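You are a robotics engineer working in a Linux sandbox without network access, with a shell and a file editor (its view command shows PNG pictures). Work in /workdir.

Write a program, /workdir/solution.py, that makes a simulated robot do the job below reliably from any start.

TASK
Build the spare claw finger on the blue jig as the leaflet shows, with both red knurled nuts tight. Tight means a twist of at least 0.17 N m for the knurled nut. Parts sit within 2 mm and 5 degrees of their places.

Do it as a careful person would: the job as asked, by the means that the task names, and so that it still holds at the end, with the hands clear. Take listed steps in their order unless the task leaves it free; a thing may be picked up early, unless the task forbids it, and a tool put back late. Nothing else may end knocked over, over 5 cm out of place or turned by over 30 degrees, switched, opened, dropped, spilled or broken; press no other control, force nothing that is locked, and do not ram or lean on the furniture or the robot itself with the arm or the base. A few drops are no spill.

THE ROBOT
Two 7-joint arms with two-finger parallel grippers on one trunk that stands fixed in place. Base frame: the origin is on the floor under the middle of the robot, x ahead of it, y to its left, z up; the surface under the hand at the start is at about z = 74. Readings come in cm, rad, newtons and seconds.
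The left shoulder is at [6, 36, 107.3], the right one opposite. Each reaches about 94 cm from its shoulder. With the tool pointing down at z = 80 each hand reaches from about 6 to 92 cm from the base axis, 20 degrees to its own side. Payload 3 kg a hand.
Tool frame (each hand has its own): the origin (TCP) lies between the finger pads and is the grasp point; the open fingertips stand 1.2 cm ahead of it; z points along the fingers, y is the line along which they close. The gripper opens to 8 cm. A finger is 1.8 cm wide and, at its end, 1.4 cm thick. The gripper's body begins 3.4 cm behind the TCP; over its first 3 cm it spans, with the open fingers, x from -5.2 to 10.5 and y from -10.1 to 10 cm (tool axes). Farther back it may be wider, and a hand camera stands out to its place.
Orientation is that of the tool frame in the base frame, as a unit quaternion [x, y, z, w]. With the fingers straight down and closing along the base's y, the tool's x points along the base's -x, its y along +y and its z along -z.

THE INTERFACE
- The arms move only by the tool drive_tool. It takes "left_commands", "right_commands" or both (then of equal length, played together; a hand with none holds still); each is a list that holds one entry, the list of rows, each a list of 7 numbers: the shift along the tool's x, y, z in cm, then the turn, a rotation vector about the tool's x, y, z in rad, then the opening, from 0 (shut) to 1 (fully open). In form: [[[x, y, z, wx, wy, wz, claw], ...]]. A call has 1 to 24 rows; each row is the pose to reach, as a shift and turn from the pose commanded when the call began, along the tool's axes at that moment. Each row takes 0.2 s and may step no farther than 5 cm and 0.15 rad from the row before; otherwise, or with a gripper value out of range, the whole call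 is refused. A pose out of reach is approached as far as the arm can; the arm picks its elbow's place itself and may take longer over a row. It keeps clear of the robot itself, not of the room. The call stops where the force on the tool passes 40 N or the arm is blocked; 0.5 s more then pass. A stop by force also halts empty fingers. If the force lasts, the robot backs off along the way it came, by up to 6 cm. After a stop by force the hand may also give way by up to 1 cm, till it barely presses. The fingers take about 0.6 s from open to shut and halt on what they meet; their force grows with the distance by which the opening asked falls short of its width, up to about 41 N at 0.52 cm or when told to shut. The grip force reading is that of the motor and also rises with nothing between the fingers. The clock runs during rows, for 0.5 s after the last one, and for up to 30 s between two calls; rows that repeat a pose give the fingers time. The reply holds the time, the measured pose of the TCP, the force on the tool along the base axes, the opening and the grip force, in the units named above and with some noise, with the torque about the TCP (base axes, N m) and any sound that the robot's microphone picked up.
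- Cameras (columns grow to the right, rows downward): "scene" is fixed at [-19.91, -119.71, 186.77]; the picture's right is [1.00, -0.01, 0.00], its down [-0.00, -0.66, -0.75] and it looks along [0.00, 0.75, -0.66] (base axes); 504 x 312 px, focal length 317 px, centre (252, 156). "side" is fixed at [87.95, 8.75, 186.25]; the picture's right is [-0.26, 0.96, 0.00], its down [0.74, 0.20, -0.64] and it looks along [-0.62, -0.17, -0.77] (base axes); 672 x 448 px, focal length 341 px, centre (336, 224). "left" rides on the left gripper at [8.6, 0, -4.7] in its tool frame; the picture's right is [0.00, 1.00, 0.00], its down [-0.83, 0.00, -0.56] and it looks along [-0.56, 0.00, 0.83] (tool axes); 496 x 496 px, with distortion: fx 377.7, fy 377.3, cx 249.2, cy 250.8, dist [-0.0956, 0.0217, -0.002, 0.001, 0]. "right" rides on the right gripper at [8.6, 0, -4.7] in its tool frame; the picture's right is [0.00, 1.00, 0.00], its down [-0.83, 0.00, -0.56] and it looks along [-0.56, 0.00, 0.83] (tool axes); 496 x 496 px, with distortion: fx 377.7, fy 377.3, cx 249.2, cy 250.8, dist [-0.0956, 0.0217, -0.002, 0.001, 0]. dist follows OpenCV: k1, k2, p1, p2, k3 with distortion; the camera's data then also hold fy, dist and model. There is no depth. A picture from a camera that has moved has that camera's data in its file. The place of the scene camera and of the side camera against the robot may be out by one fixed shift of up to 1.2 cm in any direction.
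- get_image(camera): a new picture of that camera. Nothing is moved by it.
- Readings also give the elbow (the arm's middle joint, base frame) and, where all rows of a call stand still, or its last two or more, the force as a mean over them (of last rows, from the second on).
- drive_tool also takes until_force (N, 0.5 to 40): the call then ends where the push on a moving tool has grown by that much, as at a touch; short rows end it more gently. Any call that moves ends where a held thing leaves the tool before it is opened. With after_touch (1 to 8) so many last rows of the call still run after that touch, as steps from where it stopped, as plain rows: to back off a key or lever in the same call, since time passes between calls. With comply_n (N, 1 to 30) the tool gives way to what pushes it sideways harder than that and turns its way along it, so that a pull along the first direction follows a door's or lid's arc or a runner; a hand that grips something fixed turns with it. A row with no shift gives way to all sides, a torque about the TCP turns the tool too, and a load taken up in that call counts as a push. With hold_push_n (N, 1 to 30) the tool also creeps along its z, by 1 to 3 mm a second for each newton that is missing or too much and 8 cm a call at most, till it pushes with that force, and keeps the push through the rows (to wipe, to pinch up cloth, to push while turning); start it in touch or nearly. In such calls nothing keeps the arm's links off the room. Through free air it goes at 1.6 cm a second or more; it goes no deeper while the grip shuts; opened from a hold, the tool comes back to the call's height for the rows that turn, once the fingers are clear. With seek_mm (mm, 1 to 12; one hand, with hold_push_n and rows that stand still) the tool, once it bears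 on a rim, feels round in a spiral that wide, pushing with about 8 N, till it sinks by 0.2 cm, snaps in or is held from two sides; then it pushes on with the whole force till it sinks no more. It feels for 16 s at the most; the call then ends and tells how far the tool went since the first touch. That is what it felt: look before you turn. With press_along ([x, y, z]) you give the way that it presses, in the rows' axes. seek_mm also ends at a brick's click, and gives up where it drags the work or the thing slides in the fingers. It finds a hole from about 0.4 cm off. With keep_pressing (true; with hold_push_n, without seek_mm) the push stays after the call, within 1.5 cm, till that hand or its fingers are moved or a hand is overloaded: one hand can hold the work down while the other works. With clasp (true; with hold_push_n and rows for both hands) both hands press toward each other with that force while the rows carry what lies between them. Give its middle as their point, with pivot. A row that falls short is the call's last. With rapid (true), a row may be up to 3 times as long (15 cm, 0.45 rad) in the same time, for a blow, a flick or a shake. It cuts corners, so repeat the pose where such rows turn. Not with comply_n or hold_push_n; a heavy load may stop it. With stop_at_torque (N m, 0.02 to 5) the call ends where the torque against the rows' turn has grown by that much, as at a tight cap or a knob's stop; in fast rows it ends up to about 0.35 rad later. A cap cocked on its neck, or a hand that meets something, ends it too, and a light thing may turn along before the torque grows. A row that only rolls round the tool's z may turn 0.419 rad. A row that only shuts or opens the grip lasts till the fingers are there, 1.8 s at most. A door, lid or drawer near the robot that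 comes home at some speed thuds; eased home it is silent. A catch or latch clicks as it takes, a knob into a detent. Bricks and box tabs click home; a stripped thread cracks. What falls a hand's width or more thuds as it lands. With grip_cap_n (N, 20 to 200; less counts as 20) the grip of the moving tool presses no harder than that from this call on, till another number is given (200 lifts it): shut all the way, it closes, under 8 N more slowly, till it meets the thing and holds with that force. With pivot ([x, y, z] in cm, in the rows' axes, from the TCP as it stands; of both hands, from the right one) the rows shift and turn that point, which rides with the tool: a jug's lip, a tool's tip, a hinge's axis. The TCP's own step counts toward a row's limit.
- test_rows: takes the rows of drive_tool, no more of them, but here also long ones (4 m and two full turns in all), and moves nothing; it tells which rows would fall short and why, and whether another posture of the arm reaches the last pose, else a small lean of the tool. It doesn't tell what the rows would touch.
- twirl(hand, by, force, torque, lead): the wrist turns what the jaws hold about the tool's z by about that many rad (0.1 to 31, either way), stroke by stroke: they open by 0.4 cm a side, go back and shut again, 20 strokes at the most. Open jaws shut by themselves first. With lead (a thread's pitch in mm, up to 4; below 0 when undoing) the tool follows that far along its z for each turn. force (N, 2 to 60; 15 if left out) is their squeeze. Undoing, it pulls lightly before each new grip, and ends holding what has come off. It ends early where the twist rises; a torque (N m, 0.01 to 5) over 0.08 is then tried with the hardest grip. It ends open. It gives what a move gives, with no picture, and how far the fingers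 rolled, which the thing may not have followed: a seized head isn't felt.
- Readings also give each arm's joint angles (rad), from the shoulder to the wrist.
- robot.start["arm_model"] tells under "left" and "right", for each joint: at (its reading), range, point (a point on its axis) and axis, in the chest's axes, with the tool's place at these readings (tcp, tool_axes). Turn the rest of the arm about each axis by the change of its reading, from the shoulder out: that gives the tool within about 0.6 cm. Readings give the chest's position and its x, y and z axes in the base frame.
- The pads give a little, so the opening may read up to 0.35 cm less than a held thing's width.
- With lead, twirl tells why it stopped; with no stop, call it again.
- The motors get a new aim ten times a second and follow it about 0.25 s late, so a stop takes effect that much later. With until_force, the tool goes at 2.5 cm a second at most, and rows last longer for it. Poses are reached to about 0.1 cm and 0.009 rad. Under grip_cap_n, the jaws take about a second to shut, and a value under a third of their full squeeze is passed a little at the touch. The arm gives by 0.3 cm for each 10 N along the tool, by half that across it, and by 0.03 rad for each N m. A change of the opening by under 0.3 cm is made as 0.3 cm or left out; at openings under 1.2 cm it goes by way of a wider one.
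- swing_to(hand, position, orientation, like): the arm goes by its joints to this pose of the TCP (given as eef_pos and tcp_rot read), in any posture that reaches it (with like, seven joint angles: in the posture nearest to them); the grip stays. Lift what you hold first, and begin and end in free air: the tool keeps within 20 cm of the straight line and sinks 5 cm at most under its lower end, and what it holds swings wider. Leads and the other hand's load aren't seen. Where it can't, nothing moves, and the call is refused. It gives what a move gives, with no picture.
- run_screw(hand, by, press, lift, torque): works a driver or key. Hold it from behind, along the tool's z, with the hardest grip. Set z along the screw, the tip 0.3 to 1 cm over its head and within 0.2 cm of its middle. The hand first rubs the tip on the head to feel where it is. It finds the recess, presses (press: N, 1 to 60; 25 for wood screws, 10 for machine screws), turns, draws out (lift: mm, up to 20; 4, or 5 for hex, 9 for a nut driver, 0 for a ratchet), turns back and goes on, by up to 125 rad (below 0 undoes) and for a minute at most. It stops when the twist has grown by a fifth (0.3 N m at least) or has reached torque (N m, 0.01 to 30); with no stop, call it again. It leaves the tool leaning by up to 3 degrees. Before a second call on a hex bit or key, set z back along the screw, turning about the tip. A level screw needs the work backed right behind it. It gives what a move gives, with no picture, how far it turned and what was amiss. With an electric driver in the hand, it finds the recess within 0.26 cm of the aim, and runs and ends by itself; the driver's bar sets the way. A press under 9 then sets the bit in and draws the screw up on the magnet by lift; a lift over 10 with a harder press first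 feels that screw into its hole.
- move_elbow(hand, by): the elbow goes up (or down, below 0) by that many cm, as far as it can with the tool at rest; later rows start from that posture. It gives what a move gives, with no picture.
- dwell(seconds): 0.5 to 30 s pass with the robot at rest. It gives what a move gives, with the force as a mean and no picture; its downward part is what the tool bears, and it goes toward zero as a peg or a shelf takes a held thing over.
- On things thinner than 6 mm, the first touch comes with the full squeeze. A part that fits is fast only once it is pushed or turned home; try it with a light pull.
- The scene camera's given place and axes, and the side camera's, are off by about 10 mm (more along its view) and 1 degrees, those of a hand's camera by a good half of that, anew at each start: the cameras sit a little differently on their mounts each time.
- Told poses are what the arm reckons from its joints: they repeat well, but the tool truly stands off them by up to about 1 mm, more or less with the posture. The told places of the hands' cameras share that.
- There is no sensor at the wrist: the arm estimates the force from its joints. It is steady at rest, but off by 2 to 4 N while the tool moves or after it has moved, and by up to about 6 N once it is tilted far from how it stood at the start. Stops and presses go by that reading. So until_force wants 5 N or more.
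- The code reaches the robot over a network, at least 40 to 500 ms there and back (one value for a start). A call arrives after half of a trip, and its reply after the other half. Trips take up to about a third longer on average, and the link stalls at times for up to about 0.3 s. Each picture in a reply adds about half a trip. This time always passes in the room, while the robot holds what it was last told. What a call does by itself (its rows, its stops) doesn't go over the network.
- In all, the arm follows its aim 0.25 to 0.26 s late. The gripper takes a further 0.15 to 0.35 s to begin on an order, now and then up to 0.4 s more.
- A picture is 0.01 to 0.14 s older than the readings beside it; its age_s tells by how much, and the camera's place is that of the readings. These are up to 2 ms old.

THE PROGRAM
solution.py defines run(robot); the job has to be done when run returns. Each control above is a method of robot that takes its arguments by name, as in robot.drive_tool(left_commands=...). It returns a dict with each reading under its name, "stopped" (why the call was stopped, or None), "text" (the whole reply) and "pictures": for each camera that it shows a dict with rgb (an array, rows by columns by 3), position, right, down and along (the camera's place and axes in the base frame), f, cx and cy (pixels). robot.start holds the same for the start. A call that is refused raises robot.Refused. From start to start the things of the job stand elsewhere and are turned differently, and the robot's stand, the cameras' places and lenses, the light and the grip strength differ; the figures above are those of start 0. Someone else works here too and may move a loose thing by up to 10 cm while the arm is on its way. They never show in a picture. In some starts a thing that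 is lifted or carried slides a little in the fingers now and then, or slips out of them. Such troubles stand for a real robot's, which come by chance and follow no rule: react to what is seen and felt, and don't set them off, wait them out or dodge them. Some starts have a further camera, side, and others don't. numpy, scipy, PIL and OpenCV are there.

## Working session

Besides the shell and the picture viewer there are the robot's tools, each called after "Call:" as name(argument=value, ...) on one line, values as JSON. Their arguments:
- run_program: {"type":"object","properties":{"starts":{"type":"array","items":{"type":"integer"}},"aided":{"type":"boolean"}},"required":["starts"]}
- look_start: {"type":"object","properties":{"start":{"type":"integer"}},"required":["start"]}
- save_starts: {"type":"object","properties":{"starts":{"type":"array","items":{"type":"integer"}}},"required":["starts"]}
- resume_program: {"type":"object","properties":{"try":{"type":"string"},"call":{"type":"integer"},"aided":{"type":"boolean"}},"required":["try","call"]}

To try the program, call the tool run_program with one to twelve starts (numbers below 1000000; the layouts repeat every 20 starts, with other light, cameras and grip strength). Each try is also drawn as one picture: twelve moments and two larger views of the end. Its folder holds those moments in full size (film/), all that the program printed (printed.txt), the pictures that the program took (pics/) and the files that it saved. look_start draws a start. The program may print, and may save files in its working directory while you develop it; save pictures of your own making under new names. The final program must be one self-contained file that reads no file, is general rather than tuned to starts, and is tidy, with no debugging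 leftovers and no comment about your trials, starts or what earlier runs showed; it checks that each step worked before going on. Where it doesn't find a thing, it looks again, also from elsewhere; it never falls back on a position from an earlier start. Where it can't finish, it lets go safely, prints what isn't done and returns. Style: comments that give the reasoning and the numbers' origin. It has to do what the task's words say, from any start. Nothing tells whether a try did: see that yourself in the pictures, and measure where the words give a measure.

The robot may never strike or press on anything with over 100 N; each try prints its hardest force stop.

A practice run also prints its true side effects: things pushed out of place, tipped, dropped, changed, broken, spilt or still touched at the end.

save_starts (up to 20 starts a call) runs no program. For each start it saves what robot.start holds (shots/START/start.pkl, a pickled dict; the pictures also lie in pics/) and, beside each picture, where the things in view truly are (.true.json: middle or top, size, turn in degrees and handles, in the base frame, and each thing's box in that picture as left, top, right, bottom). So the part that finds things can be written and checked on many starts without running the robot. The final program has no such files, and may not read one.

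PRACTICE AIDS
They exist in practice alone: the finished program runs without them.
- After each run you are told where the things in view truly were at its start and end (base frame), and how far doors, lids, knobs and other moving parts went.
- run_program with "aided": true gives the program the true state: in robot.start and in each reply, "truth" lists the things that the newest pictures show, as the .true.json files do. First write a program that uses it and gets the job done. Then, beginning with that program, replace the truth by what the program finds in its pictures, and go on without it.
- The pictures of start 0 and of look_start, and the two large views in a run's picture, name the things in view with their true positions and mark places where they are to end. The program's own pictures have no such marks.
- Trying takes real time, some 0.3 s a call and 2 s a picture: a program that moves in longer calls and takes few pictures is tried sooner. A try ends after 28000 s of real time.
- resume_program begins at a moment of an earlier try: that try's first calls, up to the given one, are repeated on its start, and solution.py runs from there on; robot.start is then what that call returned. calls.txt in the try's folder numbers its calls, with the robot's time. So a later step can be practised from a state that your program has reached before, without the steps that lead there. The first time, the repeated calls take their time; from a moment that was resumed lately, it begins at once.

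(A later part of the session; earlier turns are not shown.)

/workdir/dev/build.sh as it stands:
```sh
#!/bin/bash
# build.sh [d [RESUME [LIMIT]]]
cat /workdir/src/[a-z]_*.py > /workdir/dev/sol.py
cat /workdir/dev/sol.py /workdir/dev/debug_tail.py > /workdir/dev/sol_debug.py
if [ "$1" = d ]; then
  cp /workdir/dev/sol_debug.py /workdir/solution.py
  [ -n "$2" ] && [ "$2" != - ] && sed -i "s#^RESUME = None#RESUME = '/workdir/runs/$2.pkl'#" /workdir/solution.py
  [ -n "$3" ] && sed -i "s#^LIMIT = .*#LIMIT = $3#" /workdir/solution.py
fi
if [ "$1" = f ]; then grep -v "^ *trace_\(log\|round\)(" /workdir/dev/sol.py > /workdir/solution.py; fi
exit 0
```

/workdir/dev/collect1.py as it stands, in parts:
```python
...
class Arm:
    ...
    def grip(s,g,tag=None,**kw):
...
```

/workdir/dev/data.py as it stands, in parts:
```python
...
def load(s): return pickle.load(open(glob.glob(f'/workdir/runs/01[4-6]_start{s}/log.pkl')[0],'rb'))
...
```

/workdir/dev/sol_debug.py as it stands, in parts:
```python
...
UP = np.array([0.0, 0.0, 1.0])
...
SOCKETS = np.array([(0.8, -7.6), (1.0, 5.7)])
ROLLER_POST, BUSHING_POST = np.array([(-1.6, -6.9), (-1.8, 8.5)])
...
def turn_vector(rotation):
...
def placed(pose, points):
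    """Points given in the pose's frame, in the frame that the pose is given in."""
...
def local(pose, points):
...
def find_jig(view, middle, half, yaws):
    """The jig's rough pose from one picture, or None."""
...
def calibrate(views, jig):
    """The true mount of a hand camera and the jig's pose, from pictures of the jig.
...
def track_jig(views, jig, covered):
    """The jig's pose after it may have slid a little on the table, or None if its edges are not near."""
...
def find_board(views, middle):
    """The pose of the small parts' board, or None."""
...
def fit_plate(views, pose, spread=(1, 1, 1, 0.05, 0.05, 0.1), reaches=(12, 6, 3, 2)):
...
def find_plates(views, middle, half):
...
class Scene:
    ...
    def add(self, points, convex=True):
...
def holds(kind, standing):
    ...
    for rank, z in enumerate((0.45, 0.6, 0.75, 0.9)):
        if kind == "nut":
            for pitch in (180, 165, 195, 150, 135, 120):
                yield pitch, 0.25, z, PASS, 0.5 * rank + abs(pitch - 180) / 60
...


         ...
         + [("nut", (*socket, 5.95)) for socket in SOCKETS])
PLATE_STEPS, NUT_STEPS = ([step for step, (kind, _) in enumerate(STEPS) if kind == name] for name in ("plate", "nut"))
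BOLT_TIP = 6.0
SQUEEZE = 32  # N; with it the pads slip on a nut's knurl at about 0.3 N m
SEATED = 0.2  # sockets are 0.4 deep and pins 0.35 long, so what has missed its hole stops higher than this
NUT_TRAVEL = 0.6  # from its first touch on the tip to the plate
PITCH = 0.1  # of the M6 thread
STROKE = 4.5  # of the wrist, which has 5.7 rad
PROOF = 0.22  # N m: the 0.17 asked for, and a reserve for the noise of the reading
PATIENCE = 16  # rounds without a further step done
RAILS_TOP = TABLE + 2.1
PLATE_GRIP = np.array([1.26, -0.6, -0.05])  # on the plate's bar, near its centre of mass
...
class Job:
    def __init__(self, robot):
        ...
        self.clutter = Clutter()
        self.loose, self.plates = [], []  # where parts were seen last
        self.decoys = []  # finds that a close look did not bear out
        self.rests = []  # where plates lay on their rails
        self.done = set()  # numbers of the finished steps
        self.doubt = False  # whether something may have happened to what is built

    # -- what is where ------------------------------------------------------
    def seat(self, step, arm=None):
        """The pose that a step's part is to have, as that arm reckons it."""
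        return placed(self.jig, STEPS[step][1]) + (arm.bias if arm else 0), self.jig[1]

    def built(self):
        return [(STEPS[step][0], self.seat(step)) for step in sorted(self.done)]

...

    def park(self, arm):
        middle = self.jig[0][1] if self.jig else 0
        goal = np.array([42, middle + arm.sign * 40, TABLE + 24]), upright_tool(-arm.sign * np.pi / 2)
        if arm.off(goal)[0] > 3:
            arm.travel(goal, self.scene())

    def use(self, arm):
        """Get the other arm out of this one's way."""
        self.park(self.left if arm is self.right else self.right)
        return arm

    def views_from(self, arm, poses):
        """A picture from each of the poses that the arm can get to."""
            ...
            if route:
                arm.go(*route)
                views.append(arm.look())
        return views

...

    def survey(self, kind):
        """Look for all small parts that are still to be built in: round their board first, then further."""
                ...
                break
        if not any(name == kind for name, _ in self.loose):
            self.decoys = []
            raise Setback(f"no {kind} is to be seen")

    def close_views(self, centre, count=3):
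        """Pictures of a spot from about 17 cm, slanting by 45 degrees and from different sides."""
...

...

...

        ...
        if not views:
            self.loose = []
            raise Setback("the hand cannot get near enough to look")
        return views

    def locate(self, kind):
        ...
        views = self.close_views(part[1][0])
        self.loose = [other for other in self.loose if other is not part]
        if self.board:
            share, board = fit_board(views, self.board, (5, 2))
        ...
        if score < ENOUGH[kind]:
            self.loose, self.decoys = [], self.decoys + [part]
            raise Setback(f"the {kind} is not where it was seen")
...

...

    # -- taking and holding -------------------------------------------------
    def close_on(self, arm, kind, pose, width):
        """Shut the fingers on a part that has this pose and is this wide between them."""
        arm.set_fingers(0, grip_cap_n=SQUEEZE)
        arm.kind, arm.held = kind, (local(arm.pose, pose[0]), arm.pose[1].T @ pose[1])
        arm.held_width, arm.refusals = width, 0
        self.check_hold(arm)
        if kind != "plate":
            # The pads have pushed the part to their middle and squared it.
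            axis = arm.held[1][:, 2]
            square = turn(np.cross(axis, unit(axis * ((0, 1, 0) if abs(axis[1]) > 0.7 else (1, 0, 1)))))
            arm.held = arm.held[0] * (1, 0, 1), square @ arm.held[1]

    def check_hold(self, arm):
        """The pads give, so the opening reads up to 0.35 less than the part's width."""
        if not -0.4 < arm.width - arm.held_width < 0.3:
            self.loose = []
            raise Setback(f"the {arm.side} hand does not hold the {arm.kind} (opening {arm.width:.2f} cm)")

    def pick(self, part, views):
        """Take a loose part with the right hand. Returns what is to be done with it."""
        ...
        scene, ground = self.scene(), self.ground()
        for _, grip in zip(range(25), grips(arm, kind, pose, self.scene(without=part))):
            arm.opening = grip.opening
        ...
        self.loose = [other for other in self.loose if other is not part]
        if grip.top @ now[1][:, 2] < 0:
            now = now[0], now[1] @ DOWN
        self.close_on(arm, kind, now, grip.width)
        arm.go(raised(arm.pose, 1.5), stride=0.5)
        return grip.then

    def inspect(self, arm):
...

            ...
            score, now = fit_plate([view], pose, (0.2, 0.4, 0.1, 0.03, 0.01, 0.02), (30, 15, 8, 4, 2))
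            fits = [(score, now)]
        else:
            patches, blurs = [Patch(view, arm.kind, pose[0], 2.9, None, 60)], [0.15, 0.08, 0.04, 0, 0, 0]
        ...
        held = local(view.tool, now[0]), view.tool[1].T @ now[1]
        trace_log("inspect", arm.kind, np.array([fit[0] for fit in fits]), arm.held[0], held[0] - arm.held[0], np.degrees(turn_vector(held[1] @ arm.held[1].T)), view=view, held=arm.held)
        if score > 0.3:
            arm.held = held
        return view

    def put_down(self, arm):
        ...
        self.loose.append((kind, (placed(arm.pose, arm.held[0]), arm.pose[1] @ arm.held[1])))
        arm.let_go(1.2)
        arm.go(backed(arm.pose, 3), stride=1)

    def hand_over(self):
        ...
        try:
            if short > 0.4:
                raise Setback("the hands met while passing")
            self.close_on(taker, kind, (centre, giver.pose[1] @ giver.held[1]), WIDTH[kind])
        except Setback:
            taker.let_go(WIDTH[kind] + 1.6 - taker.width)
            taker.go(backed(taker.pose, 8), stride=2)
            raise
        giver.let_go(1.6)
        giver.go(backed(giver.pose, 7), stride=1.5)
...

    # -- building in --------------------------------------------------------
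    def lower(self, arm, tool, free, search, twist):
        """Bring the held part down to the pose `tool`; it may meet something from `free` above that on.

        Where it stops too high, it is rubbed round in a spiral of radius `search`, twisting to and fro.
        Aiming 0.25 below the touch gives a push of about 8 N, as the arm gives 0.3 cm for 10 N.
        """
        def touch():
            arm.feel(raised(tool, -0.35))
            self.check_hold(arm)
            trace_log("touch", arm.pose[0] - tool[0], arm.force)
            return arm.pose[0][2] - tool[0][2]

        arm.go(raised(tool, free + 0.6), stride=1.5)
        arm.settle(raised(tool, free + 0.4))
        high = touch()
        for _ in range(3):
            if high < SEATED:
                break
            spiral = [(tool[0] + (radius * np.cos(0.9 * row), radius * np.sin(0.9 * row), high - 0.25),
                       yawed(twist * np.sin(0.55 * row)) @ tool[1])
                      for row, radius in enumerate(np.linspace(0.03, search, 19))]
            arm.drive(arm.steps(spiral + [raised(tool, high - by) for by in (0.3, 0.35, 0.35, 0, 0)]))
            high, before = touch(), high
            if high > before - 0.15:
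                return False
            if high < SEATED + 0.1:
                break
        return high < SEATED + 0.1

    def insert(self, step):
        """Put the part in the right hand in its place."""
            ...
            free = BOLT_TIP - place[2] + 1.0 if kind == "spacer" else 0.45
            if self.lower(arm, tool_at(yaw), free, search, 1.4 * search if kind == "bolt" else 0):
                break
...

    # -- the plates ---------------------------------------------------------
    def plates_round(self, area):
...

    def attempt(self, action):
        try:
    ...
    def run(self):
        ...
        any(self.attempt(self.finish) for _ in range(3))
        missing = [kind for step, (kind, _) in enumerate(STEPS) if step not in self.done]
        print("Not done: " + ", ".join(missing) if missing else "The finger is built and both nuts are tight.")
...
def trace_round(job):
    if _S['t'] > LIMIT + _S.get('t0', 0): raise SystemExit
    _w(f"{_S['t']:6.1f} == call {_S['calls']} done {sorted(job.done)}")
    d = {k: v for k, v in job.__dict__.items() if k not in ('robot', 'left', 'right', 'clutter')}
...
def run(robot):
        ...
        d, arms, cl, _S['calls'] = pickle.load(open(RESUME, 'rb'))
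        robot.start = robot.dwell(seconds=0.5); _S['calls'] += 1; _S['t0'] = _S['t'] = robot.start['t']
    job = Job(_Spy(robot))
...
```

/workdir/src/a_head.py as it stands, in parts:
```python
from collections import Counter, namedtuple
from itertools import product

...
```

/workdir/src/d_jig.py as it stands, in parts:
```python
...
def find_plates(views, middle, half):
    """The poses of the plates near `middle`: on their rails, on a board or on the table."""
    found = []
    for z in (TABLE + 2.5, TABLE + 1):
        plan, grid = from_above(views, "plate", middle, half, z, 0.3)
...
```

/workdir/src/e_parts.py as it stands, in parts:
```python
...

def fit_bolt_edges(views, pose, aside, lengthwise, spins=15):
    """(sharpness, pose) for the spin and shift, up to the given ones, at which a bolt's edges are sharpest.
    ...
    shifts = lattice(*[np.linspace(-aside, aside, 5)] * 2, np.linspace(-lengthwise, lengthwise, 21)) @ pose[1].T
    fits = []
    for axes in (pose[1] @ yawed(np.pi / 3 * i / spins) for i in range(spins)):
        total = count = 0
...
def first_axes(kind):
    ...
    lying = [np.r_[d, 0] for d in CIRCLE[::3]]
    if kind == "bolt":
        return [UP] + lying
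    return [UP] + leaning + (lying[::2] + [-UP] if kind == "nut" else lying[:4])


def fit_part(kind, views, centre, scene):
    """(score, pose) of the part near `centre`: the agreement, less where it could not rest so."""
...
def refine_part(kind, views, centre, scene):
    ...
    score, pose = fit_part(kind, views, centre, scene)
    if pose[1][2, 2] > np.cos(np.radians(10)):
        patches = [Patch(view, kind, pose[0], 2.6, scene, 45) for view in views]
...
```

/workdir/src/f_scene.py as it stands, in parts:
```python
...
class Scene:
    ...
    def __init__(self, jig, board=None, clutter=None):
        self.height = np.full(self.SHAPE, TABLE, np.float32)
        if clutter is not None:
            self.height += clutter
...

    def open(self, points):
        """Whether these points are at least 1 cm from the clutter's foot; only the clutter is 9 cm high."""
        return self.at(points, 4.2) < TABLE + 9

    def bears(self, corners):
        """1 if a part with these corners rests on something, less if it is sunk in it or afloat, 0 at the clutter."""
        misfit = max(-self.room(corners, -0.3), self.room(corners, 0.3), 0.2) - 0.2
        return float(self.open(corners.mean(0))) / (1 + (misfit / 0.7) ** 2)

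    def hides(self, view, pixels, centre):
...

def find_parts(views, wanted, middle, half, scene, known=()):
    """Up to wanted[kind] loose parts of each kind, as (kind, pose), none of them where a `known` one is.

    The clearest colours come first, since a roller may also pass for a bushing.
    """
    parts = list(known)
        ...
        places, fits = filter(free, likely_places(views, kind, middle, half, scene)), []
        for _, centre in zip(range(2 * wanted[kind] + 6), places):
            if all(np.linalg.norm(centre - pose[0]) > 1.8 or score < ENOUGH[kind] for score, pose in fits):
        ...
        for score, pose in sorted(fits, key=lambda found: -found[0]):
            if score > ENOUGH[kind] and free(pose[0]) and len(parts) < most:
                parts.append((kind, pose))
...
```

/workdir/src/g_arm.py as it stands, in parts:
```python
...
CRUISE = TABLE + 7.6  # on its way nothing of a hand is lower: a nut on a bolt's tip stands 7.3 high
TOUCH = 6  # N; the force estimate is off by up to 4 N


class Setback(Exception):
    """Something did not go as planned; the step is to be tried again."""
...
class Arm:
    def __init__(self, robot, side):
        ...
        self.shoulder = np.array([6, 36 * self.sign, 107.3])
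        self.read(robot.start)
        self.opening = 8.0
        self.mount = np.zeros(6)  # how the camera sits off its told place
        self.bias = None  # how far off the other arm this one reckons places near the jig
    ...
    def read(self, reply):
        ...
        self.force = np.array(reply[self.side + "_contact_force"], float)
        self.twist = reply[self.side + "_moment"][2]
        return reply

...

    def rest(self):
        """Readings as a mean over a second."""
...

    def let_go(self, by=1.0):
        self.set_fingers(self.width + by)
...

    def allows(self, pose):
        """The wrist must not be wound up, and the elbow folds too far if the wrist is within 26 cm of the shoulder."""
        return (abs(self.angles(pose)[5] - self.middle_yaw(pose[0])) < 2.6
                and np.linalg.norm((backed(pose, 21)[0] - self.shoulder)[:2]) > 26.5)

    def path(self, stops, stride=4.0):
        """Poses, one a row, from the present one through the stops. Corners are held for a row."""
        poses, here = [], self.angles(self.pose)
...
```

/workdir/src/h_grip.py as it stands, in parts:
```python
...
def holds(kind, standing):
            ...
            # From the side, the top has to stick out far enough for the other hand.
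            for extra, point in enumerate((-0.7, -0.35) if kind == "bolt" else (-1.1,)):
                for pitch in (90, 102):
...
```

```bash
cd /workdir; cp -r src src_023; python - <<'E'
def sub(f,a,b,n=1):
    f='src/'+f; s=open(f).read(); assert s.count(a)==n,(f,a,s.count(a)); open(f,'w').write(s.replace(a,b))
def cut(f,a,b,new):
    f='src/'+f; s=open(f).read(); assert s.count(a)==1,(f,a,s.count(a)); i=s.index(a); j=s.index(b,i); open(f,'w').write(s[:i]+new+s[j:])
# edges of the bolt
cut('e_parts.py','def fit_bolt_edges','    fits = []','''def fit_bolt_edges(views, pose, shifts):
    """(sharpness, pose) for the spin and the one of these shifts at which a bolt's edges are sharpest.

    Steel takes on the colours round it, but its edges always show: they give its hexagon's turn to 6 degrees.
    """
''')
sub('e_parts.py','for axes in (pose[1] @ yawed(np.pi / 3 * i / spins) for i in range(spins)):','for axes in (pose[1] @ yawed(spin) for spin in np.radians(np.arange(0, 60, 3))):')
cut('e_parts.py','    if pose[1][2, 2] > np.cos(np.radians(10)):','        afloat','''    if kind == "bolt":
        score = np.sqrt(score * fit_bolt_edges(views, pose, lattice(*[np.linspace(-0.18, 0.18, 7)] * 3))[0])
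    if pose[1][2, 2] > np.cos(np.radians(10)):
        patches = [Patch(view, kind, pose[0], 2.6, scene, 45) for view in views]
        pose = fit_outline(patches, (pose[0], np.eye(3)), [0.3, 0.3, 0.3, 1e-4, 1e-4, 1e-4], [0] * 5)[1]
''')
# the table's edges
sub('f_scene.py','''        self.height = np.full(self.SHAPE, TABLE, np.float32)
''','''        self.height, self.middle = np.full(self.SHAPE, TABLE, np.float32), jig[0]
''')
cut('f_scene.py','    def open(','    def bears','''    def open(self, points):
        """Whether these points are clear of the clutter's foot and of the table's edges, which look like steel.

        Only the clutter is 9 cm high. The table ends 28 cm before the jig and 46 cm beside it.
        """
        ahead, aside = np.moveaxis((points - self.middle)[..., :2], -1, 0)
        return (self.at(points, 4.2) < TABLE + 9) & (ahead > -25.5) & (abs(aside) < 44)

''')
sub('f_scene.py','def find_parts(views, wanted, middle, half, scene, known=()):','def find_parts(views, wanted, middle, half, scene, known, slack):')
sub('f_scene.py','''    The clearest colours come first, since a roller may also pass for a bushing.
''','''    The clearest colours come first, since a roller may also pass for a bushing. `slack` lowers the demands.
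''')
sub('f_scene.py','range(2 * wanted[kind] + 6)','range(2 * wanted[kind] + 12)')
sub('f_scene.py','if score > ENOUGH[kind] and free(pose[0])','if score > ENOUGH[kind] - slack and free(pose[0])')
sub('d_jig.py','for z in (TABLE + 2.5, TABLE + 1):','for z in (TABLE + 2.5, TABLE + 1, TABLE + 5.5):')
sub('d_jig.py','on their rails, on a board or on the table.','on their rails, on the table or on the bolts.')
sub('h_grip.py','enumerate((-0.7, -0.35) if','enumerate((-0.45, -0.2) if')
# the arm
sub('g_arm.py','''        self.twist = reply[self.side + "_moment"][2]
''','''        self.joints = np.array(reply[self.side + "_joint angles"], float)
''')
sub('g_arm.py','''        self.read(robot.start)
''','''        self.read(robot.start)
        self.ranges = np.array([joint["range"] for joint in robot.start["arm_model"][side]["joints"]], float)
''')
cut('g_arm.py','    def rest(self):','    def let_go','''    def roll(self, by, **options):
        """Turn slowly about the tool's z."""
        self.drive([(0, 0, 0, 0, 0, angle) for angle in np.linspace(0, by, 20)[1:]], **options)

    def twirl(self, by, torque):
        """Turn a nut on with the hardest grip. Returns how far the fingers rolled and whether the torque was met."""
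        reply = self.read(self.robot.twirl(hand=self.side, by=float(by), force=60, torque=torque, lead=10 * PITCH))
        self.opening = self.width
        trace_log("twirl", by, torque, self.pose[0], [l for l in reply["text"].split("\\n") if not l.startswith(("left_", "right_", "chest", "t:"))])
        return float(reply["fingers rolled"]), "rose to the torque" in reply["text"]

    def swing(self, pose):
        """Go by the joints to the parking place, into the neutral posture."""
        self.read(self.robot.swing_to(hand=self.side, position=pose[0].tolist(), like=NEUTRAL,
                                      orientation=Rotation.from_matrix(pose[1]).as_quat().tolist()))
        trace_log("swing", self.side, self.joints, self.off(pose))

    def cramped(self):
        """Over many moves the arm's own choice of its elbow's place can drift till a joint nears its end."""
        return abs(self.joints[2]) > 1.5 or abs(self.joints[:6, None] - self.ranges[:6]).min() < 0.12

''')
sub('g_arm.py','''TOUCH = 6  # N; the force estimate is off by up to 4 N
''','''TOUCH = 6  # N; the force estimate is off by up to 4 N
PITCH = 0.1  # of the bolts' M6 thread
NEUTRAL = [0, -0.4, 0, 2.6, 0, 0.9, -1.5]  # either arm's joint angles at its parking place, with the elbow up
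''')
cut('g_arm.py','    def allows','    def path','''    def allows(self, pose):
        """The last joint must not be wound up, and the elbow neither folded nor stretched to its end."""
        wrist = backed(pose, 21)[0] - self.shoulder
        return (abs(self.angles(pose)[5] - self.middle_yaw(pose[0])) < 2.6
                and np.linalg.norm(wrist[:2]) > 26.5 and np.linalg.norm(wrist) < 78)

''')
E
python - <<'E'
import pickle,glob
s=pickle.load(open(sorted(glob.glob('/workdir/shots/*/start.pkl'))[0],'rb'))
m=s['arm_model']; print(type(m['left']), str(m['left'])[:700])
E
grep -n "fingers rolled" -r /workdir/runs/013_start16/printed.txt /workdir/runs/00*/printed.txt /workdir/runs/01*/printed.txt| cut -c1-900 | grep "'stopped', 'text'" | head -2
```

```text
<class 'dict'> {'at': [0.49166, 0.00087, 0.14992, 2.20959, -0.00035, 0.93131, 0.64176], 'range': [[-2.86234, 2.86234], [-1.72788, 1.72788], [-2.86234, 2.86234], [0.10472, 3.03687], [-2.86234, 2.86234], [-0.57596, 3.12414], [-3.64774, 2.07694]], 'point': [[6.0, 36.0, 0.0], [6.0, 36.0, 0.0], [6.02, 35.99, 31.6], [12.63, 31.05, 31.59], [41.26, 9.66, 15.29], [41.26, 9.66, 15.29], [48.31, 4.39, 4.59]], 'axis': [[0.0, 0.0, -1.0], [0.4721, 0.8815, 0.0], [-0.0008, 0.0004, -1.0], [0.5986, 0.8011, -0.0001], [-0.6427, 0.4803, 0.5969], [0.5987, 0.801, 0.0001], [0.0, -0.0002, 1.0]], 'slides': [False, False, False, False, False, False, False], 'tcp': [48.31, 4.39, -5.41], 'tool_axes': [[-1.0, 0.0002, 0.0], [0.0002, 1.0,
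/workdir/runs/009_start16/printed.txt:25:['stopped', 'text', 't', 'left_eef_pos', 'left_tcp_rot', 'left_contact_force', 'left_mean force', 'left_moment', 'left_width', 'left_finger_force', 'left_joint angles', 'left_elbow', 'right_eef_pos', 'right_tcp_rot', 'right_contact_force', 'right_mean force', 'right_moment', 'right_width', 'right_finger_force', 'right_joint angles', 'right_elbow', 'chest position', 'chest axes', 'fingers rolled', 'strokes', 'truth', 'pictures']
/workdir/runs/009_start16/printed.txt:54:['stopped', 'text', 't', 'left_eef_pos', 'left_tcp_rot', 'left_contact_force', 'left_mean force', 'left_moment', 'left_width', 'left_finger_force', 'left_joint angles', 'left_elbow', 'right_eef_pos', 'right_tcp_rot', 'right_contact_force', 'right_mean force', 'right_moment', 'right_width', 'right_finger_force', 'right_joint angles', 'right_elbow', 'chest position', 'chest axes', 'fingers rolled', 'strokes', 'truth', 'pictures']
```

```bash
cd /workdir; python - <<'E'
def sub(f,a,b,n=1):
    f='src/'+f; s=open(f).read(); assert s.count(a)==n,(f,a,s.count(a)); open(f,'w').write(s.replace(a,b))
def cut(f,a,b,new):
    f='src/'+f; s=open(f).read(); assert s.count(a)==1,(f,a,s.count(a)); i=s.index(a); j=s.index(b,i); open(f,'w').write(s[:i]+new+s[j:])
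sub('g_arm.py','np.array([joint["range"] for joint in robot.start["arm_model"][side]["joints"]], float)','np.array(robot.start["arm_model"][side]["range"], float)')
J='i_job.py'
cut(J,'PLATE_STEPS, NUT_STEPS','RAILS_TOP','''BOLT_TIP = 6.0
SQUEEZE = 32  # N; under a cap the jaws close gently
SEATED = 0.2  # sockets are 0.4 deep and pins 0.35 long, so what has missed its hole stops higher than this
NUT_TRAVEL = 0.63  # from its first touch on the tip to the plate
STROKE = 4.5  # of the wrist, which has 5.7 rad
PROOF = 0.25  # N m: the 0.17 asked for, and a reserve for the noise of the reading
PATIENCE = 20  # rounds without a further step done
''')
cut(J,'        self.loose, self.plates = [], []  # where','    # -- what is where','''        self.loose, self.plates = [], []  # where parts were seen last
        self.stale = True  # whether the loose parts have to be searched for anew
        self.searches = 0  # how many searches in a row were in vain
        self.decoys = []  # finds that a close look did not bear out
        self.bad_grips = []  # tool poses at which a grip has failed
        self.rests = []  # where plates lay on their rails
        self.unsure = set()  # steps whose part is in its place, but has yet to be seen there
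        self.done, self.tight = set(), set()  # finished steps; those whose nut has withstood the twist
        self.doubt = False  # whether something may have happened to what is built

''')
sub(J,'for step in sorted(self.done)]','for step in sorted(self.done | self.unsure)]')
cut(J,'    def park(self, arm):','    def use(','''    def park(self, arm):
        middle = self.jig[0][1] if self.jig else 0
        goal = np.array([42, middle + arm.sign * 40, TABLE + 24]), upright_tool(-arm.sign * np.pi / 2)
        if arm.off(goal)[0] > 3:
            route = arm.route(goal, self.scene())
            # Without a straight way the arm has to swing there, and on a swing it may sink by 5 cm.
            if not arm.follow(route or [arm.aloft(arm.pose, CRUISE + 9)]) and arm.pose[0][2] < CRUISE + 6:
                raise Setback(f"the {arm.side} hand cannot get away")
        if arm.off(goal)[0] > 3 or abs(arm.joints - NEUTRAL).max() > 1:
            arm.swing(goal)

''')
cut(J,'    def survey(self, kind):','    def close_views','''    def lost(self, why):
        """The setback that a part is not where it was thought to be."""
        self.stale, self.plates = True, []
        return Setback(why)

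    def survey(self, kind):
        """Look for all small parts that are still to be built in: round their board first, then further.

        After a search in vain, the next looks from other sides and takes fainter finds.
        """
        arm, self.loose = self.use(self.right), []
        posts = [("post", (placed(self.jig, (*post, 1.8)), None)) for post in (*SOCKETS, ROLLER_POST, BUSHING_POST)]
        wanted = Counter(name for name, _ in STEPS if name != "plate") - Counter(name for name, _ in self.built())
        aims = [(np.radians(yaw + (0, 28, -25)[self.searches % 3]), distance, pitch)
                for yaw, distance, pitch in ((110, 31, -0.1), (50, 34, 0.45), (0, 32, 0.1), (-55, 32, 0.1))]
        for area in (PARTS_AREA, (-7, -3, 0), PARTS_AREA + (-8, -10, 0), PARTS_AREA + (6, -6, 0), (-5, 18, 0)):
            middle = self.jig[0] + area
            views = self.views_from(arm, [viewpoint(middle, *aim) for aim in aims])
            if len(views) < 2:
                continue
            if area is PARTS_AREA:
                self.clutter.note(views, self.jig)
                self.board = find_board(views, middle) or self.board
            found = find_parts(views, wanted, middle, 22, self.ground(),
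                               self.built() + self.loose + self.decoys + posts, min(0.06 * self.searches, 0.15))
            self.loose, wanted = self.loose + found, wanted - Counter(name for name, _ in found)
            trace_log("survey", *(f"{name} {pose[0]}" for name, pose in found), dict(wanted), views=views)
            if not wanted:
                break
        if not any(name == kind for name, _ in self.loose):
            self.searches, self.decoys = self.searches + 1, []
            raise Setback(f"no {kind} is to be seen")
        self.stale = False

''')
sub(J,'''            self.loose = []
            raise Setback("the hand cannot get near enough to look")''','''            raise self.lost("the hand cannot get near enough to look")''')
sub(J,'''        if not any(name == kind for name, _ in self.loose):
            self.survey(kind)''','''        if self.stale or not any(name == kind for name, _ in self.loose):
            self.survey(kind)''')
cut(J,'''            self.loose, self.decoys = [], self.decoys + [part]''','    # -- taking and holding','''            self.decoys.append(part)
            raise self.lost(f"the {kind} is not where it was seen")
        self.loose.append((kind, pose))
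        self.searches = 0
        return self.loose[-1], views

    def seen_in_place(self, step, arm):
        """The pose of a step's part by two close pictures, or None if it is not at or over its place."""
        kind = STEPS[step][0]
        if kind == "plate":
            views = self.views_from(arm, [viewpoint(self.seat(step)[0], arm.sign * np.radians(yaw), 21) for yaw in (-90, -20)])
        else:
            views = self.close_views(self.seat(step)[0], 2)
        self.follow_jig(arm, views)
        seat = self.seat(step, arm)
        if kind == "plate":
            score, pose = fit_plate(views, seat, reaches=(16, 8, 4, 2))
        elif kind == "bolt":
            score, pose = fit_bolt_edges(views, seat, lattice(*[np.linspace(-0.2, 0.2, 9)] * 2, np.linspace(-0.1, 0.5, 13)))
        else:
            patches = [Patch(view, kind, seat[0], 2.6, None, 40) for view in views]
            score, pose = fit_outline(patches, seat, [0.1, 0.1, 0.2, 0.05, 0.05, 0.01], [0.2, 0.1, 0.05, 0, 0, 0])
        trace_log("sits", kind, score, pose[0] - seat[0], np.degrees(np.arccos(min(1, pose[1][2, 2]))), views=views, seat=seat)
        return pose if score > 0.42 else None

''')
cut(J,'    def close_on(','        if kind != "plate":','''    def close_on(self, arm, kind, pose, width):
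        """Shut the fingers on a part that has this pose and is this wide between them."""
        opening = arm.opening
        arm.set_fingers(0, grip_cap_n=SQUEEZE)
        arm.held_width, arm.refusals = width, 0
        if not arm.holds():
            width = arm.width
            arm.set_fingers(opening)
            raise self.lost(f"the fingers shut to {width:.2f} cm, which is not the {kind}'s width")
        arm.kind, arm.held = kind, (local(arm.pose, pose[0]), arm.pose[1].T @ pose[1])
''')
cut(J,'    def check_hold(','    def pick(','''    def check_hold(self, arm):
        if not arm.holds():
            raise self.lost(f"the {arm.kind} has slipped in the {arm.side} hand")

''')
sub('g_arm.py','''    def let_go(''','''    def holds(self):
        """The pads give, so the opening reads up to 0.35 less than the part's width."""
        return -0.4 < self.width - self.held_width < 0.3

    def let_go(''')
cut(J,'        for _, grip in zip(range(25), grips(','        arm.go(*route)\n        # A last','''        untried = (grip for grip in grips(arm, kind, pose, self.scene(without=part)) if not any(
            np.linalg.norm(grip.tool[0] - at) < 0.4 and np.sum(grip.tool[1] * axes) > 2.9 for at, axes in self.bad_grips))
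        for _, grip in zip(range(25), untried):
            arm.opening = grip.opening
            route = arm.route(backed(grip.tool, 3.5), scene, grip.tool)
            if route:
                break
        else:
            self.bad_grips = []
            raise self.lost(f"the fingers cannot get at the {kind}")
        trace_log("grip", grip.then, grip.opening, grip.tool)
''')
sub(J,'''            self.loose = []
            raise Setback(f"the {kind} has been moved")
''','''            raise self.lost(f"the {kind} has been moved")
        self.bad_grips.append(grip.tool)
''')
sub(J,'''            self.loose = []
            raise Setback(f"the fingers met something {short:.1f} cm before the {kind}")''','''            raise self.lost(f"the fingers met something {short:.1f} cm before the {kind}")''')
sub(J,'''        self.loose = [other for other in self.loose if other is not part]
        if grip.top @''','''        if grip.top @''')
sub(J,'''        self.close_on(arm, kind, now, grip.width)
''','''        self.close_on(arm, kind, now, grip.width)
        self.bad_grips, self.loose = [], [other for other in self.loose if other is not part]
''')
sub(J,'''            fits = [(score, now)]
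        else:''','''        elif arm.kind == "bolt":
            ways = np.array([view.tool[1][:, 1], pose[1][:, 2], UP])
            score, now = fit_bolt_edges([view], pose, lattice(np.linspace(-0.15, 0.15, 13), np.linspace(-0.9, 0.9, 61), 0) @ ways)
            slide = local(pose, now[0])[2]
            now = pose[0] + pose[1][:, 2] * slide * (abs(slide) > 0.13), now[1]
            trace_log("slide", slide)
        else:''')
sub(J,'np.array([fit[0] for fit in fits]), arm.held[0]','score, arm.held[0]')
sub(J,'''        if score > 0.3:
            arm.held = held''','''        if score > 0.4:
            arm.held = held''')
cut(J,'''        try:
            if short > 0.4:''','        giver.let_go(1.6)','''        try:
            if short > 0.4:
                raise Setback("the hands met while passing")
            self.close_on(taker, kind, (centre, giver.pose[1] @ giver.held[1]), WIDTH[kind])
        except Setback:
            taker.go(backed(taker.pose, 8), stride=2)
            raise
''')
cut(J,'    def lower(','    def insert(','''    def lower(self, arm, tool, free, search, twist):
        """Bring the held part down to the pose `tool`; it may meet something from `free` above that on.

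        Where it stops too high, it is rubbed round in a spiral of radius `search`, twisting to and fro.
        Aiming 0.25 below the touch gives a push of about 8 N, as the arm gives 0.3 cm for 10 N.
        """
        def touch():
            arm.feel(raised(tool, -0.35))
            self.check_hold(arm)
            trace_log("touch", arm.pose[0] - tool[0], arm.force)
            return arm.pose[0][2] - tool[0][2]

        arm.go(raised(tool, free + 0.6), stride=1.5)
        arm.settle(raised(tool, free + 0.4))
        high = touch()
        for _ in range(3):
            if high < SEATED:
                break
            spiral = [(tool[0] + (radius * np.cos(0.9 * row), radius * np.sin(0.9 * row), high - 0.25),
                       yawed(twist * np.sin(row * np.pi / 9)) @ tool[1])
                      for row, radius in enumerate(np.linspace(0.03, search, 19))]
            arm.drive(arm.steps(spiral + [raised(tool, high - by) for by in (0.3, 0.35, 0.35, 0, 0)]))
            high, before = touch(), high
            # A clear drop shows that it has gone in, even if it has slid a little in the fingers.
            if high > before - 0.15 or high < 2 * SEATED:
                return high < SEATED or (high < before - 0.15)
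        return high < SEATED

''')
sub(J,'SEATED = 0.2  # sockets are 0.4 deep and pins 0.35 long, so what has missed its hole stops higher than this','SEATED = 0.15  # sockets are 0.4 deep, 0.1 of it chamfer, and pins 0.35 long: what has missed its hole stops higher')
sub(J,'1.4 * search if kind == "bolt" else 0','1.3 * search if kind == "bolt" else 0')
cut(J,'''        if kind == "nut":
            self.tighten(step, NUT_TRAVEL)''','    # -- the plates','''        self.unsure.add(step)
        if kind == "nut":
            # Lifting it from now on would lift the whole work. A first turn under a push starts the thread.
            arm.kind = None
            arm.roll(STROKE, hold_push_n=TOUCH)
            self.tighten(step, NUT_TRAVEL - PITCH * STROKE / (2 * np.pi))
        else:
            arm.let_go(0.9)
        arm.go(raised(arm.pose, 3.5), stride=0.7)

    def nut_grip(self, step, high):
        """The tool pose for turning a nut that is so high over its seat: deep on the knurl."""
        seat = self.seat(step)[0]
        return seat + UP * (0.78 + max(0, high)), upright_tool(self.right.middle_yaw(seat) + 1)

    def tighten(self, step, high):
        """Run the nut that the fingers are round down its thread and pull it tight. Ends with open fingers.

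        It counts as tight when, gripped anew, it withstands the twist a second time.
        """
        arm, met = self.right, False
        arm.set_fingers(WIDTH["nut"] + 0.9, grip_cap_n=200)
        for _ in range(8):
            arm.go(self.nut_grip(step, high))
            arm.settle(self.nut_grip(step, high))
            before, (rolled, met) = met, arm.twirl(3 if met else np.clip(2 * np.pi * high / PITCH + 4, 4, 15), PROOF)
            if before and met and rolled < 1.5:
                return self.tight.add(step)
            high -= PITCH * rolled / (2 * np.pi)
        raise Setback("the nut does not get tight")

    def build_part(self, step):
        """One round for a small part: it is built in, or brought into a state from which it can be."""
        then = self.pick(*self.locate(STEPS[step][0]))
        if then == BUILD:
            self.insert(step)
        elif then == PASS:
            self.hand_over()
            self.put_down(self.left)
        else:
            self.put_down(self.right)

''')
sub(J,'''                self.plates = []
                raise Setback("the plate has been moved")''','''                self.plates = []
                raise Setback("the plate has been moved")''')
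cut(J,'''        arm.let_go(1.2)
        arm.go(raised(arm.pose, 3), stride=1)
        if not self.sits''','    def attempt','''        self.unsure.add(step)
        arm.let_go(1.2)
        arm.go(raised(arm.pose, 3), stride=1)

    # -- the whole ----------------------------------------------------------
    def confirm(self, step):
        """Count a step as done if its part is seen to sit; else get ready to do it again.

        The limits are the job's 2 mm and 5 degrees, less where the pictures allow it, more where they do not.
        """
        kind = STEPS[step][0]
        arm = self.use(self.left if kind == "plate" else self.right)
        pose, seat = self.seen_in_place(step, arm), self.seat(step, arm)
        high = pose[0][2] - seat[0][2] if pose else np.inf
        square = (pose and np.linalg.norm((pose[0] - seat[0])[:2]) < 0.3
                  and pose[1][2, 2] > np.cos(np.radians(2.5 if kind == "plate" else 8)))
        if square and -0.3 < high < (0.1 if kind == "nut" else 0.2) and (kind != "nut" or step in self.tight):
            self.unsure.remove(step)
            self.done.add(step)
        elif square and kind == "nut" and high < NUT_TRAVEL + 0.2:
            arm.opening = WIDTH["nut"] + 0.9
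            arm.travel(raised(self.nut_grip(step, high), 2.5), self.scene())
            if arm.feel(self.nut_grip(step, high), 0.25) > 0.4:
                raise Setback("the fingers do not get round the nut")
            self.tighten(step, high)
            arm.go(raised(arm.pose, 3.5), stride=0.7)
        else:
            self.unsure.remove(step)
            self.tight.discard(step)
            self.doubt = True
            if pose is None:
                raise self.lost(f"the {kind} is not in its place")
            if kind == "plate":
                self.take_plate(pose)
            else:
                self.loose.append((kind, pose))
            raise Setback(f"the {kind} does not sit well")

    def audit(self):
        """After a mishap: find the jig anew, clear a stray plate away, and look again at what stands free."""
        arm = self.use(self.left)
        views = self.views_from(arm, [viewpoint(self.jig[0], np.radians(yaw), 30, 0.2) for yaw in (-90, 0)])
        for view in views if track_jig(views, self.jig, True) is None else ():
            self.jig = find_jig(view, self.jig[0], 20, turn_vector(self.jig[1])[2] + np.radians(np.arange(-40, 40))) or self.jig
        self.follow_jig(arm, views)
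        trace_log("audit", views=views)
        for pose in find_plates(views, self.jig[0], 22):
            if (np.linalg.norm(pose[0] - self.jig[0]) < 17
                    and all(np.linalg.norm(pose[0] - seat[0]) > 0.5 for kind, seat in self.built() if kind == "plate")):
                self.take_plate(pose)
                return self.put_plate_down(arm)
        covered = max((step for step in self.done if STEPS[step][0] == "plate"), default=-1)
        free = {step for step in self.done if step > covered}
        self.done, self.unsure, self.doubt = self.done - free, self.unsure | free, False

    def recover(self, stuck):
        """Lift both hands clear, ease the arms' postures where needed, and set down what the hands still hold."""
        for arm in (self.left, self.right):
            if arm.kind:
                arm.read(self.robot.dwell(seconds=0.5))
                if arm.width < 0.15 or arm.refusals > 2:
                    # What has been lost may have fallen on the work.
                    self.doubt, self.stale, self.plates = True, True, []
                    if arm.width >= 0.15:
                        # It cannot be carried to its spot, so it is set down where it is.
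                        arm.feel(raised(arm.pose, TABLE - arm.pose[0][2]), 0.4)
                    arm.let_go()
            elif arm.opening == 0:
                arm.let_go()
            if arm.off(arm.aloft(arm.pose))[0] > 0.1:
                arm.follow([arm.aloft(arm.pose)], stride=1)
        for arm in (self.left, self.right):
            arm.refusals += 1
            if arm.cramped() or stuck:
                self.park(arm)
        for arm in (self.left, self.right):
            if arm.kind:
                self.use(arm)
                (self.put_plate_down if arm.kind == "plate" else self.put_down)(arm)

    def advance(self):
        """Do the next thing that is needed."""
        if self.jig is None:
            self.find_the_jig()
        elif self.right.bias is None:
            self.calibrate(self.left if self.left.bias is None else self.right)
        elif self.doubt:
            self.audit()
        elif self.unsure:
            for step in sorted(self.unsure):
                self.confirm(step)
        else:
            step = min(set(range(len(STEPS))) - self.done)
            (self.build_plate if STEPS[step][0] == "plate" else self.build_part)(step)

''')
cut(J,'    def attempt','        missing =','''    def attempt(self, action, stuck):
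        """Whether an action went through, begun with empty hands in free air."""
        try:
            self.recover(stuck)
            action()
            return True
        except (Setback, self.robot.Refused) as why:
            print("Setback:", why)
            return False

    def run(self):
        most = idle = failures = 0
        while len(self.done) < len(STEPS) and idle < PATIENCE:
            trace_round(self)
            failures = 0 if self.attempt(self.advance, failures > 1) else failures + 1
            most, idle = (len(self.done), 0) if len(self.done) > most else (most, idle + 1)
        for _ in range(5):
            if self.attempt(lambda: self.park(self.left), False) and self.attempt(lambda: self.park(self.right), False):
                break
''')
f='dev/debug_tail.py'; s=open(f).read()
s=s.replace('''    _w(f"{_S['t']:6.1f} == call {_S['calls']} done {sorted(job.done)}")''','''    _w(f"{_S['t']:6.1f} == call {_S['calls']} done {len(job.done)} {sorted(job.unsure)}", job.left.joints.round(1), job.right.joints.round(1))''')
s=s.replace("robot.start = robot.dwell(seconds=0.5);","robot.start = dict(robot.dwell(seconds=0.5), arm_model={'left': {'range': 0}, 'right': {'range': 0}});")
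open(f,'w').write(s)
E
grep -n "self.loose = \[\]\|self.sits\|PLATE_STEPS\|NUT_STEPS\|arm.rest" src/*.py; cd dev; ./build.sh; python -m pyflakes sol_debug.py 2>&1 | head; python -c "import sol"
```

```text
src/i_job.py:286:        self.bad_grips, self.loose = [], [other for other in self.loose if other is not part]
python3.13: No module named pyflakes
```

```bash
cd /workdir; python - <<'E'
def sub(f,a,b,n=1):
    f='src/'+f; s=open(f).read(); assert s.count(a)==n,(f,a,s.count(a)); open(f,'w').write(s.replace(a,b))
def cut(f,a,b,new):
    f='src/'+f; s=open(f).read(); assert s.count(a)==1,(f,a,s.count(a)); i=s.index(a); j=s.index(b,i); open(f,'w').write(s[:i]+new+s[j:])
J='i_job.py'
cut(J,'''        if arm.off(goal)[0] > 3:
            route''','    def use(','''        route = arm.off(goal)[0] > 3 and arm.route(goal, self.scene())
        if route:
            arm.go(*route)
        elif route is None:
            # Without a straight way the arm has to swing there, and on a swing it may sink by 5 cm.
            arm.follow([arm.aloft(arm.pose, CRUISE + 9)])
        if arm.pose[0][2] > CRUISE + 6 and (route is None or abs(arm.joints - NEUTRAL).max() > 1):
            arm.swing(goal)
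        if arm.off(goal)[0] > 3:
            raise Setback(f"the {arm.side} hand cannot get away")

''')
cut('g_arm.py','    def swing(','    def cramped','''    def swing(self, pose):
        """Go by the joints to the parking place and into the neutral posture, if that can be done."""
        with suppress(self.robot.Refused):
            self.read(self.robot.swing_to(hand=self.side, position=pose[0].tolist(), like=NEUTRAL,
                                          orientation=Rotation.from_matrix(pose[1]).as_quat().tolist()))
        trace_log("swing", self.side, self.joints, self.off(pose))

''')
sub('a_head.py','from itertools','from contextlib import suppress\nfrom itertools')
sub(J,'''                arm.read(self.robot.dwell(seconds=0.5))
''','''                arm.read(self.robot.dwell(seconds=0.5))
                arm.held_width = arm.width
''')
E
cd dev; ./build.sh; cat > tb5.py <<'E'
from tlog import *
import os, glob
S={}
for run in sorted(os.listdir('/workdir/runs')):
    if run[:3] not in ('022','023') or not os.path.exists(f'/workdir/runs/{run}/log.pkl'): continue
    R=Run(run)
    for g,a,k,t in R.log:
        if g=='sits':
            kind=a[0]
            views=[R.view(i) for i in k['views']]; seat=k['seat']
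            name={'bolt':'hex bolt','spacer':'black spacer','bushing':'pivot bushing','roller':'grip roller','nut':'knurled nut','plate':'finger plate'}[kind]
            T=[x for v in views for x in v.truth if x['name']==name]
            ref=placed(seat,(-.5,.4,-.2)) if kind=='plate' else seat[0]
            d=min((x['centre']-ref for x in T),key=np.linalg.norm) if T else np.ones(3)*9
            if kind=='plate': r=[fit_plate(views, seat, reaches=(16, 8, 4, 2))]
            else:
                r=[fit_outline([Patch(view, kind, seat[0], 2.6, None, 40) for view in views], seat, [0.1, 0.1, 0.2, 0.05, 0.05, 0.01], [0.2, 0.1, 0.05, 0, 0, 0])]
                if kind=='bolt': r.append(fit_bolt_edges(views, seat, lattice(*[np.linspace(-0.2, 0.2, 9)] * 2, np.linspace(-0.1, 0.5, 13))))
            for n,(s,p) in enumerate(r):
                row=[s,np.linalg.norm((p[0]-seat[0])[:2]),(p[0]-seat[0])[2],np.degrees(np.arccos(min(1,p[1][2,2])))]
                if np.linalg.norm(d)<0.2: S.setdefault(kind+str(n),[]).append(row)
                if np.linalg.norm(d)>=0.2 or s<0.45: print(run,round(t),kind,n,np.array(row),d)
for k,v in S.items():
    v=np.array(v); print(k,len(v),v.min(0),np.median(v,0),v.max(0))
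R=Run('023_start41')
print([(i,m['call'],m['side']) for i,m in enumerate(R.meta) if m['side']=='left'][-12:])
E
python tb5.py; grep -v '??' ../runs/023_start41/log.txt | grep -A6 "plate does not sit" | cut -c1-150 | head -20
```

```text
022_start28 652 nut 0 [0.92 0.03 0.24 3.02] [-0.03  0.03  0.26]
022_start36 600 nut 0 [0.93 0.03 0.35 2.22] [0.03 0.01 0.36]
023_start41 593 bushing 0 [ 0.18  0.06 -0.05  3.06] [0.08 0.   0.  ]
023_start41 601 roller 0 [ 0.2   0.2  -0.26  6.65] [-0.02  0.    0.01]
023_start41 609 spacer 0 [ 0.19  0.09 -0.09  4.02] [-0.02  0.    0.01]
023_start41 616 spacer 0 [ 0.36  0.11 -0.62  1.92] [-0.01  0.    0.01]
bolt0 41 [ 0.51  0.01 -0.21  0.08] [ 0.6   0.05 -0.05  0.67] [0.69 0.1  0.07 1.83]
bolt1 41 [ 0.59  0.   -0.1   0.02] [0.62 0.05 0.   0.04] [0.67 0.07 0.45 0.12]
plate0 33 [ 0.64  0.   -0.09  0.19] [0.77 0.05 0.   0.77] [0.83 0.1  0.11 1.56]
spacer0 47 [ 0.19  0.01 -0.62  0.2 ] [ 0.67  0.06 -0.07  2.97] [0.73 0.11 0.07 5.6 ]
roller0 21 [ 0.2   0.02 -0.26  1.61] [ 0.7   0.07 -0.03  3.55] [0.73 0.2  0.02 6.65]
bushing0 18 [ 0.18  0.01 -0.05  1.22] [0.82 0.05 0.06 2.44] [0.86 0.1  0.09 3.74]
nut0 22 [ 0.87  0.01 -0.03  0.87] [0.89 0.02 0.01 1.73] [0.91 0.05 0.04 2.42]
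[(30, 125, 'left'), (31, 134, 'left'), (32, 146, 'left'), (33, 149, 'left'), (46, 218, 'left'), (68, 330, 'left'), (69, 333, 'left'), (70, 340, 'left'), (71, 351, 'left'), (72, 354, 'left'), (73, 357, 'left'), (74, 360, 'left')]
 569.3 Setback: the plate does not sit in its place
 569.3 == call 354 done [0, 1, 2, 3, 4, 5, 6]
 578.1 jig: [0.04 0.01] 0.22 False 
 592.8 jig: [-0.03  0.01] -0.18 False 
 592.8 sits: bushing 0.18 [-0.02  0.03 -0.03] 3.88 | TRUE [0.08 0.   0.  ] y158 t0
 601.0 jig: [ 0.02 -0.01] -0.11 False 
 601.0 sits: roller 0.19 [-0.1   0.04 -0.14] 3.92 | TRUE [-0.02  0.    0.01] y35 t0
```

```bash
cd /workdir; python - <<'E'
def sub(f,a,b,n=1):
    f='src/'+f; s=open(f).read(); assert s.count(a)==n,(f,a,s.count(a)); open(f,'w').write(s.replace(a,b))
J='i_job.py'
sub(J,'''        elif kind == "bolt":
            score, pose = fit_bolt_edges(views, seat, lattice(*[np.linspace(-0.2, 0.2, 9)] * 2, np.linspace(-0.1, 0.5, 13)))
''','')
sub(J,'(0.1 if kind == "nut" else 0.2)','(0.1 if kind == "nut" else 0.17)')
sub(J,'-0.3 < high','-0.35 < high')
E
cd dev; ./build.sh; cat > t4.py <<'E'
from tlog import *
R=Run('023_start41'); job=R.job(354)
views=[R.view(73),R.view(74)]
print(job.jig[0],[ (p[0],p[1][:,2]) for p in find_plates(views,job.jig[0],22)])
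R=Run('023_start43')
class A: pass
job=R.job(33)
for a,k,t in R.entries('inspect',0,330):
    if a[0]!='bolt': continue
    arm=job.right; arm.kind='bolt'; arm.held=k['held']; arm.look=lambda: k['view']; arm.width=arm.held_width=0.5
    import sol; sol.trace_log=lambda tag,*a,**k: print(round(t),tag,*a)
    job.inspect(arm)
E
python t4.py
```

```text
[58.52  6.99 73.99] [(array([58.66,  6.87, 79.17]), array([0.04, 0.  , 1.  ]))]Traceback (most recent call last):
  File "/workdir/dev/t4.py", line 7, in <module>
    job=R.job(33)
  File "/workdir/dev/tlog.py", line 18, in job
    d, arms, cl, _ = pickle.load(open(f'{s.dir}/state_{call}.pkl', 'rb'))
                                 ~~~~^^^^^^^^^^^^^^^^^^^^^^^^^^^^^^^^^^^
FileNotFoundError: [Errno 2] No such file or directory: '/workdir/runs/023_start43/state_33.pkl'
```

```bash
cd /workdir/dev; sed -i 's/job=R.job(33)/job=R.job(5) if 0 else Run("023_start41").job(354)/' t4.py; python t4.py | cut -c1-170; ./build.sh d - 1700
```

```text
[58.52  6.99 73.99] [(array([58.66,  6.87, 79.17]), array([0.04, 0.  , 1.  ]))]
90 slide 0.11999999472368279
90 inspect bolt 0.5037422568579761 [-0.3  -0.    0.86] [-0. -0. -0.] [-15.    -0.     0.17]
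110 slide 0.06000000181285651
110 inspect bolt 0.6265407711146291 [-0.03 -0.    2.08] [-0.  0. -0.] [ -0.04   0.   -15.  ]
149 slide 0.05999999974711034
149 inspect bolt 0.6102408642977639 [-0.03 -0.    1.56] [ 0. -0.  0.] [  0.12  -0.   -57.  ]
194 slide 0.03000000258729931
194 inspect bolt 0.4646665936069632 [-0.67 -0.    0.81] [0. 0. 0.] [-21.     0.     0.02]
212 slide -0.08999999954806868
212 inspect bolt 0.5976844013941631 [-0.01 -0.    1.79] [-0.  0.  0.] [ -0.03   0.   -15.  ]
247 slide 0.0900000021373485
247 inspect bolt 0.6035272033920903 [-0.02 -0.    1.54] [-0.  0. -0.] [ -0.   0. -21.]
262 slide 0.12000000000000056
262 inspect bolt 0.6350480152080737 [-0.02 -0.    1.54] [ 0. -0. -0.] [ -0.   0. -21.]
274 slide -0.23999999790083668
274 inspect bolt 0.6137449057998886 [-0.02  0.    1.31] [ 0.   -0.    0.24] [ -0.   0. -21.]
283 slide -0.239999995880887
283 inspect bolt 0.5901880339406163 [-0.02  0.    1.31] [ 0.   -0.    0.24] [ -0.   0. -21.]
317 slide 0.08999999999999769
317 inspect bolt 0.5635894030061206 [-0.02 -0.    1.48] [0. 0. 0.] [-0.02  0.   -9.  ]
```

```bash
cd /workdir; python - <<'E'
def sub(f,a,b,n=1):
    f='src/'+f; s=open(f).read(); assert s.count(a)==n,(f,a,s.count(a)); open(f,'w').write(s.replace(a,b))
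sub('i_job.py','''            slide = local(pose, now[0])[2]
''','''            slide = local(pose, now[0])[2] - 0.05  # its rounded edges make it look that much shorter
''')
E
cd dev; ./build.sh d - 1700; python -c "import sol_debug"; tail -3 ../solution.py
```

```text
    except SystemExit: builtins.print('cut at', sorted(job.done))
    finally:
        pickle.dump((_S['log'], _S['views']), open('log.pkl', 'wb')); _w('cpu', round(time.process_time()), 'MB', resource.getrusage(0).ru_maxrss // 1024)
```

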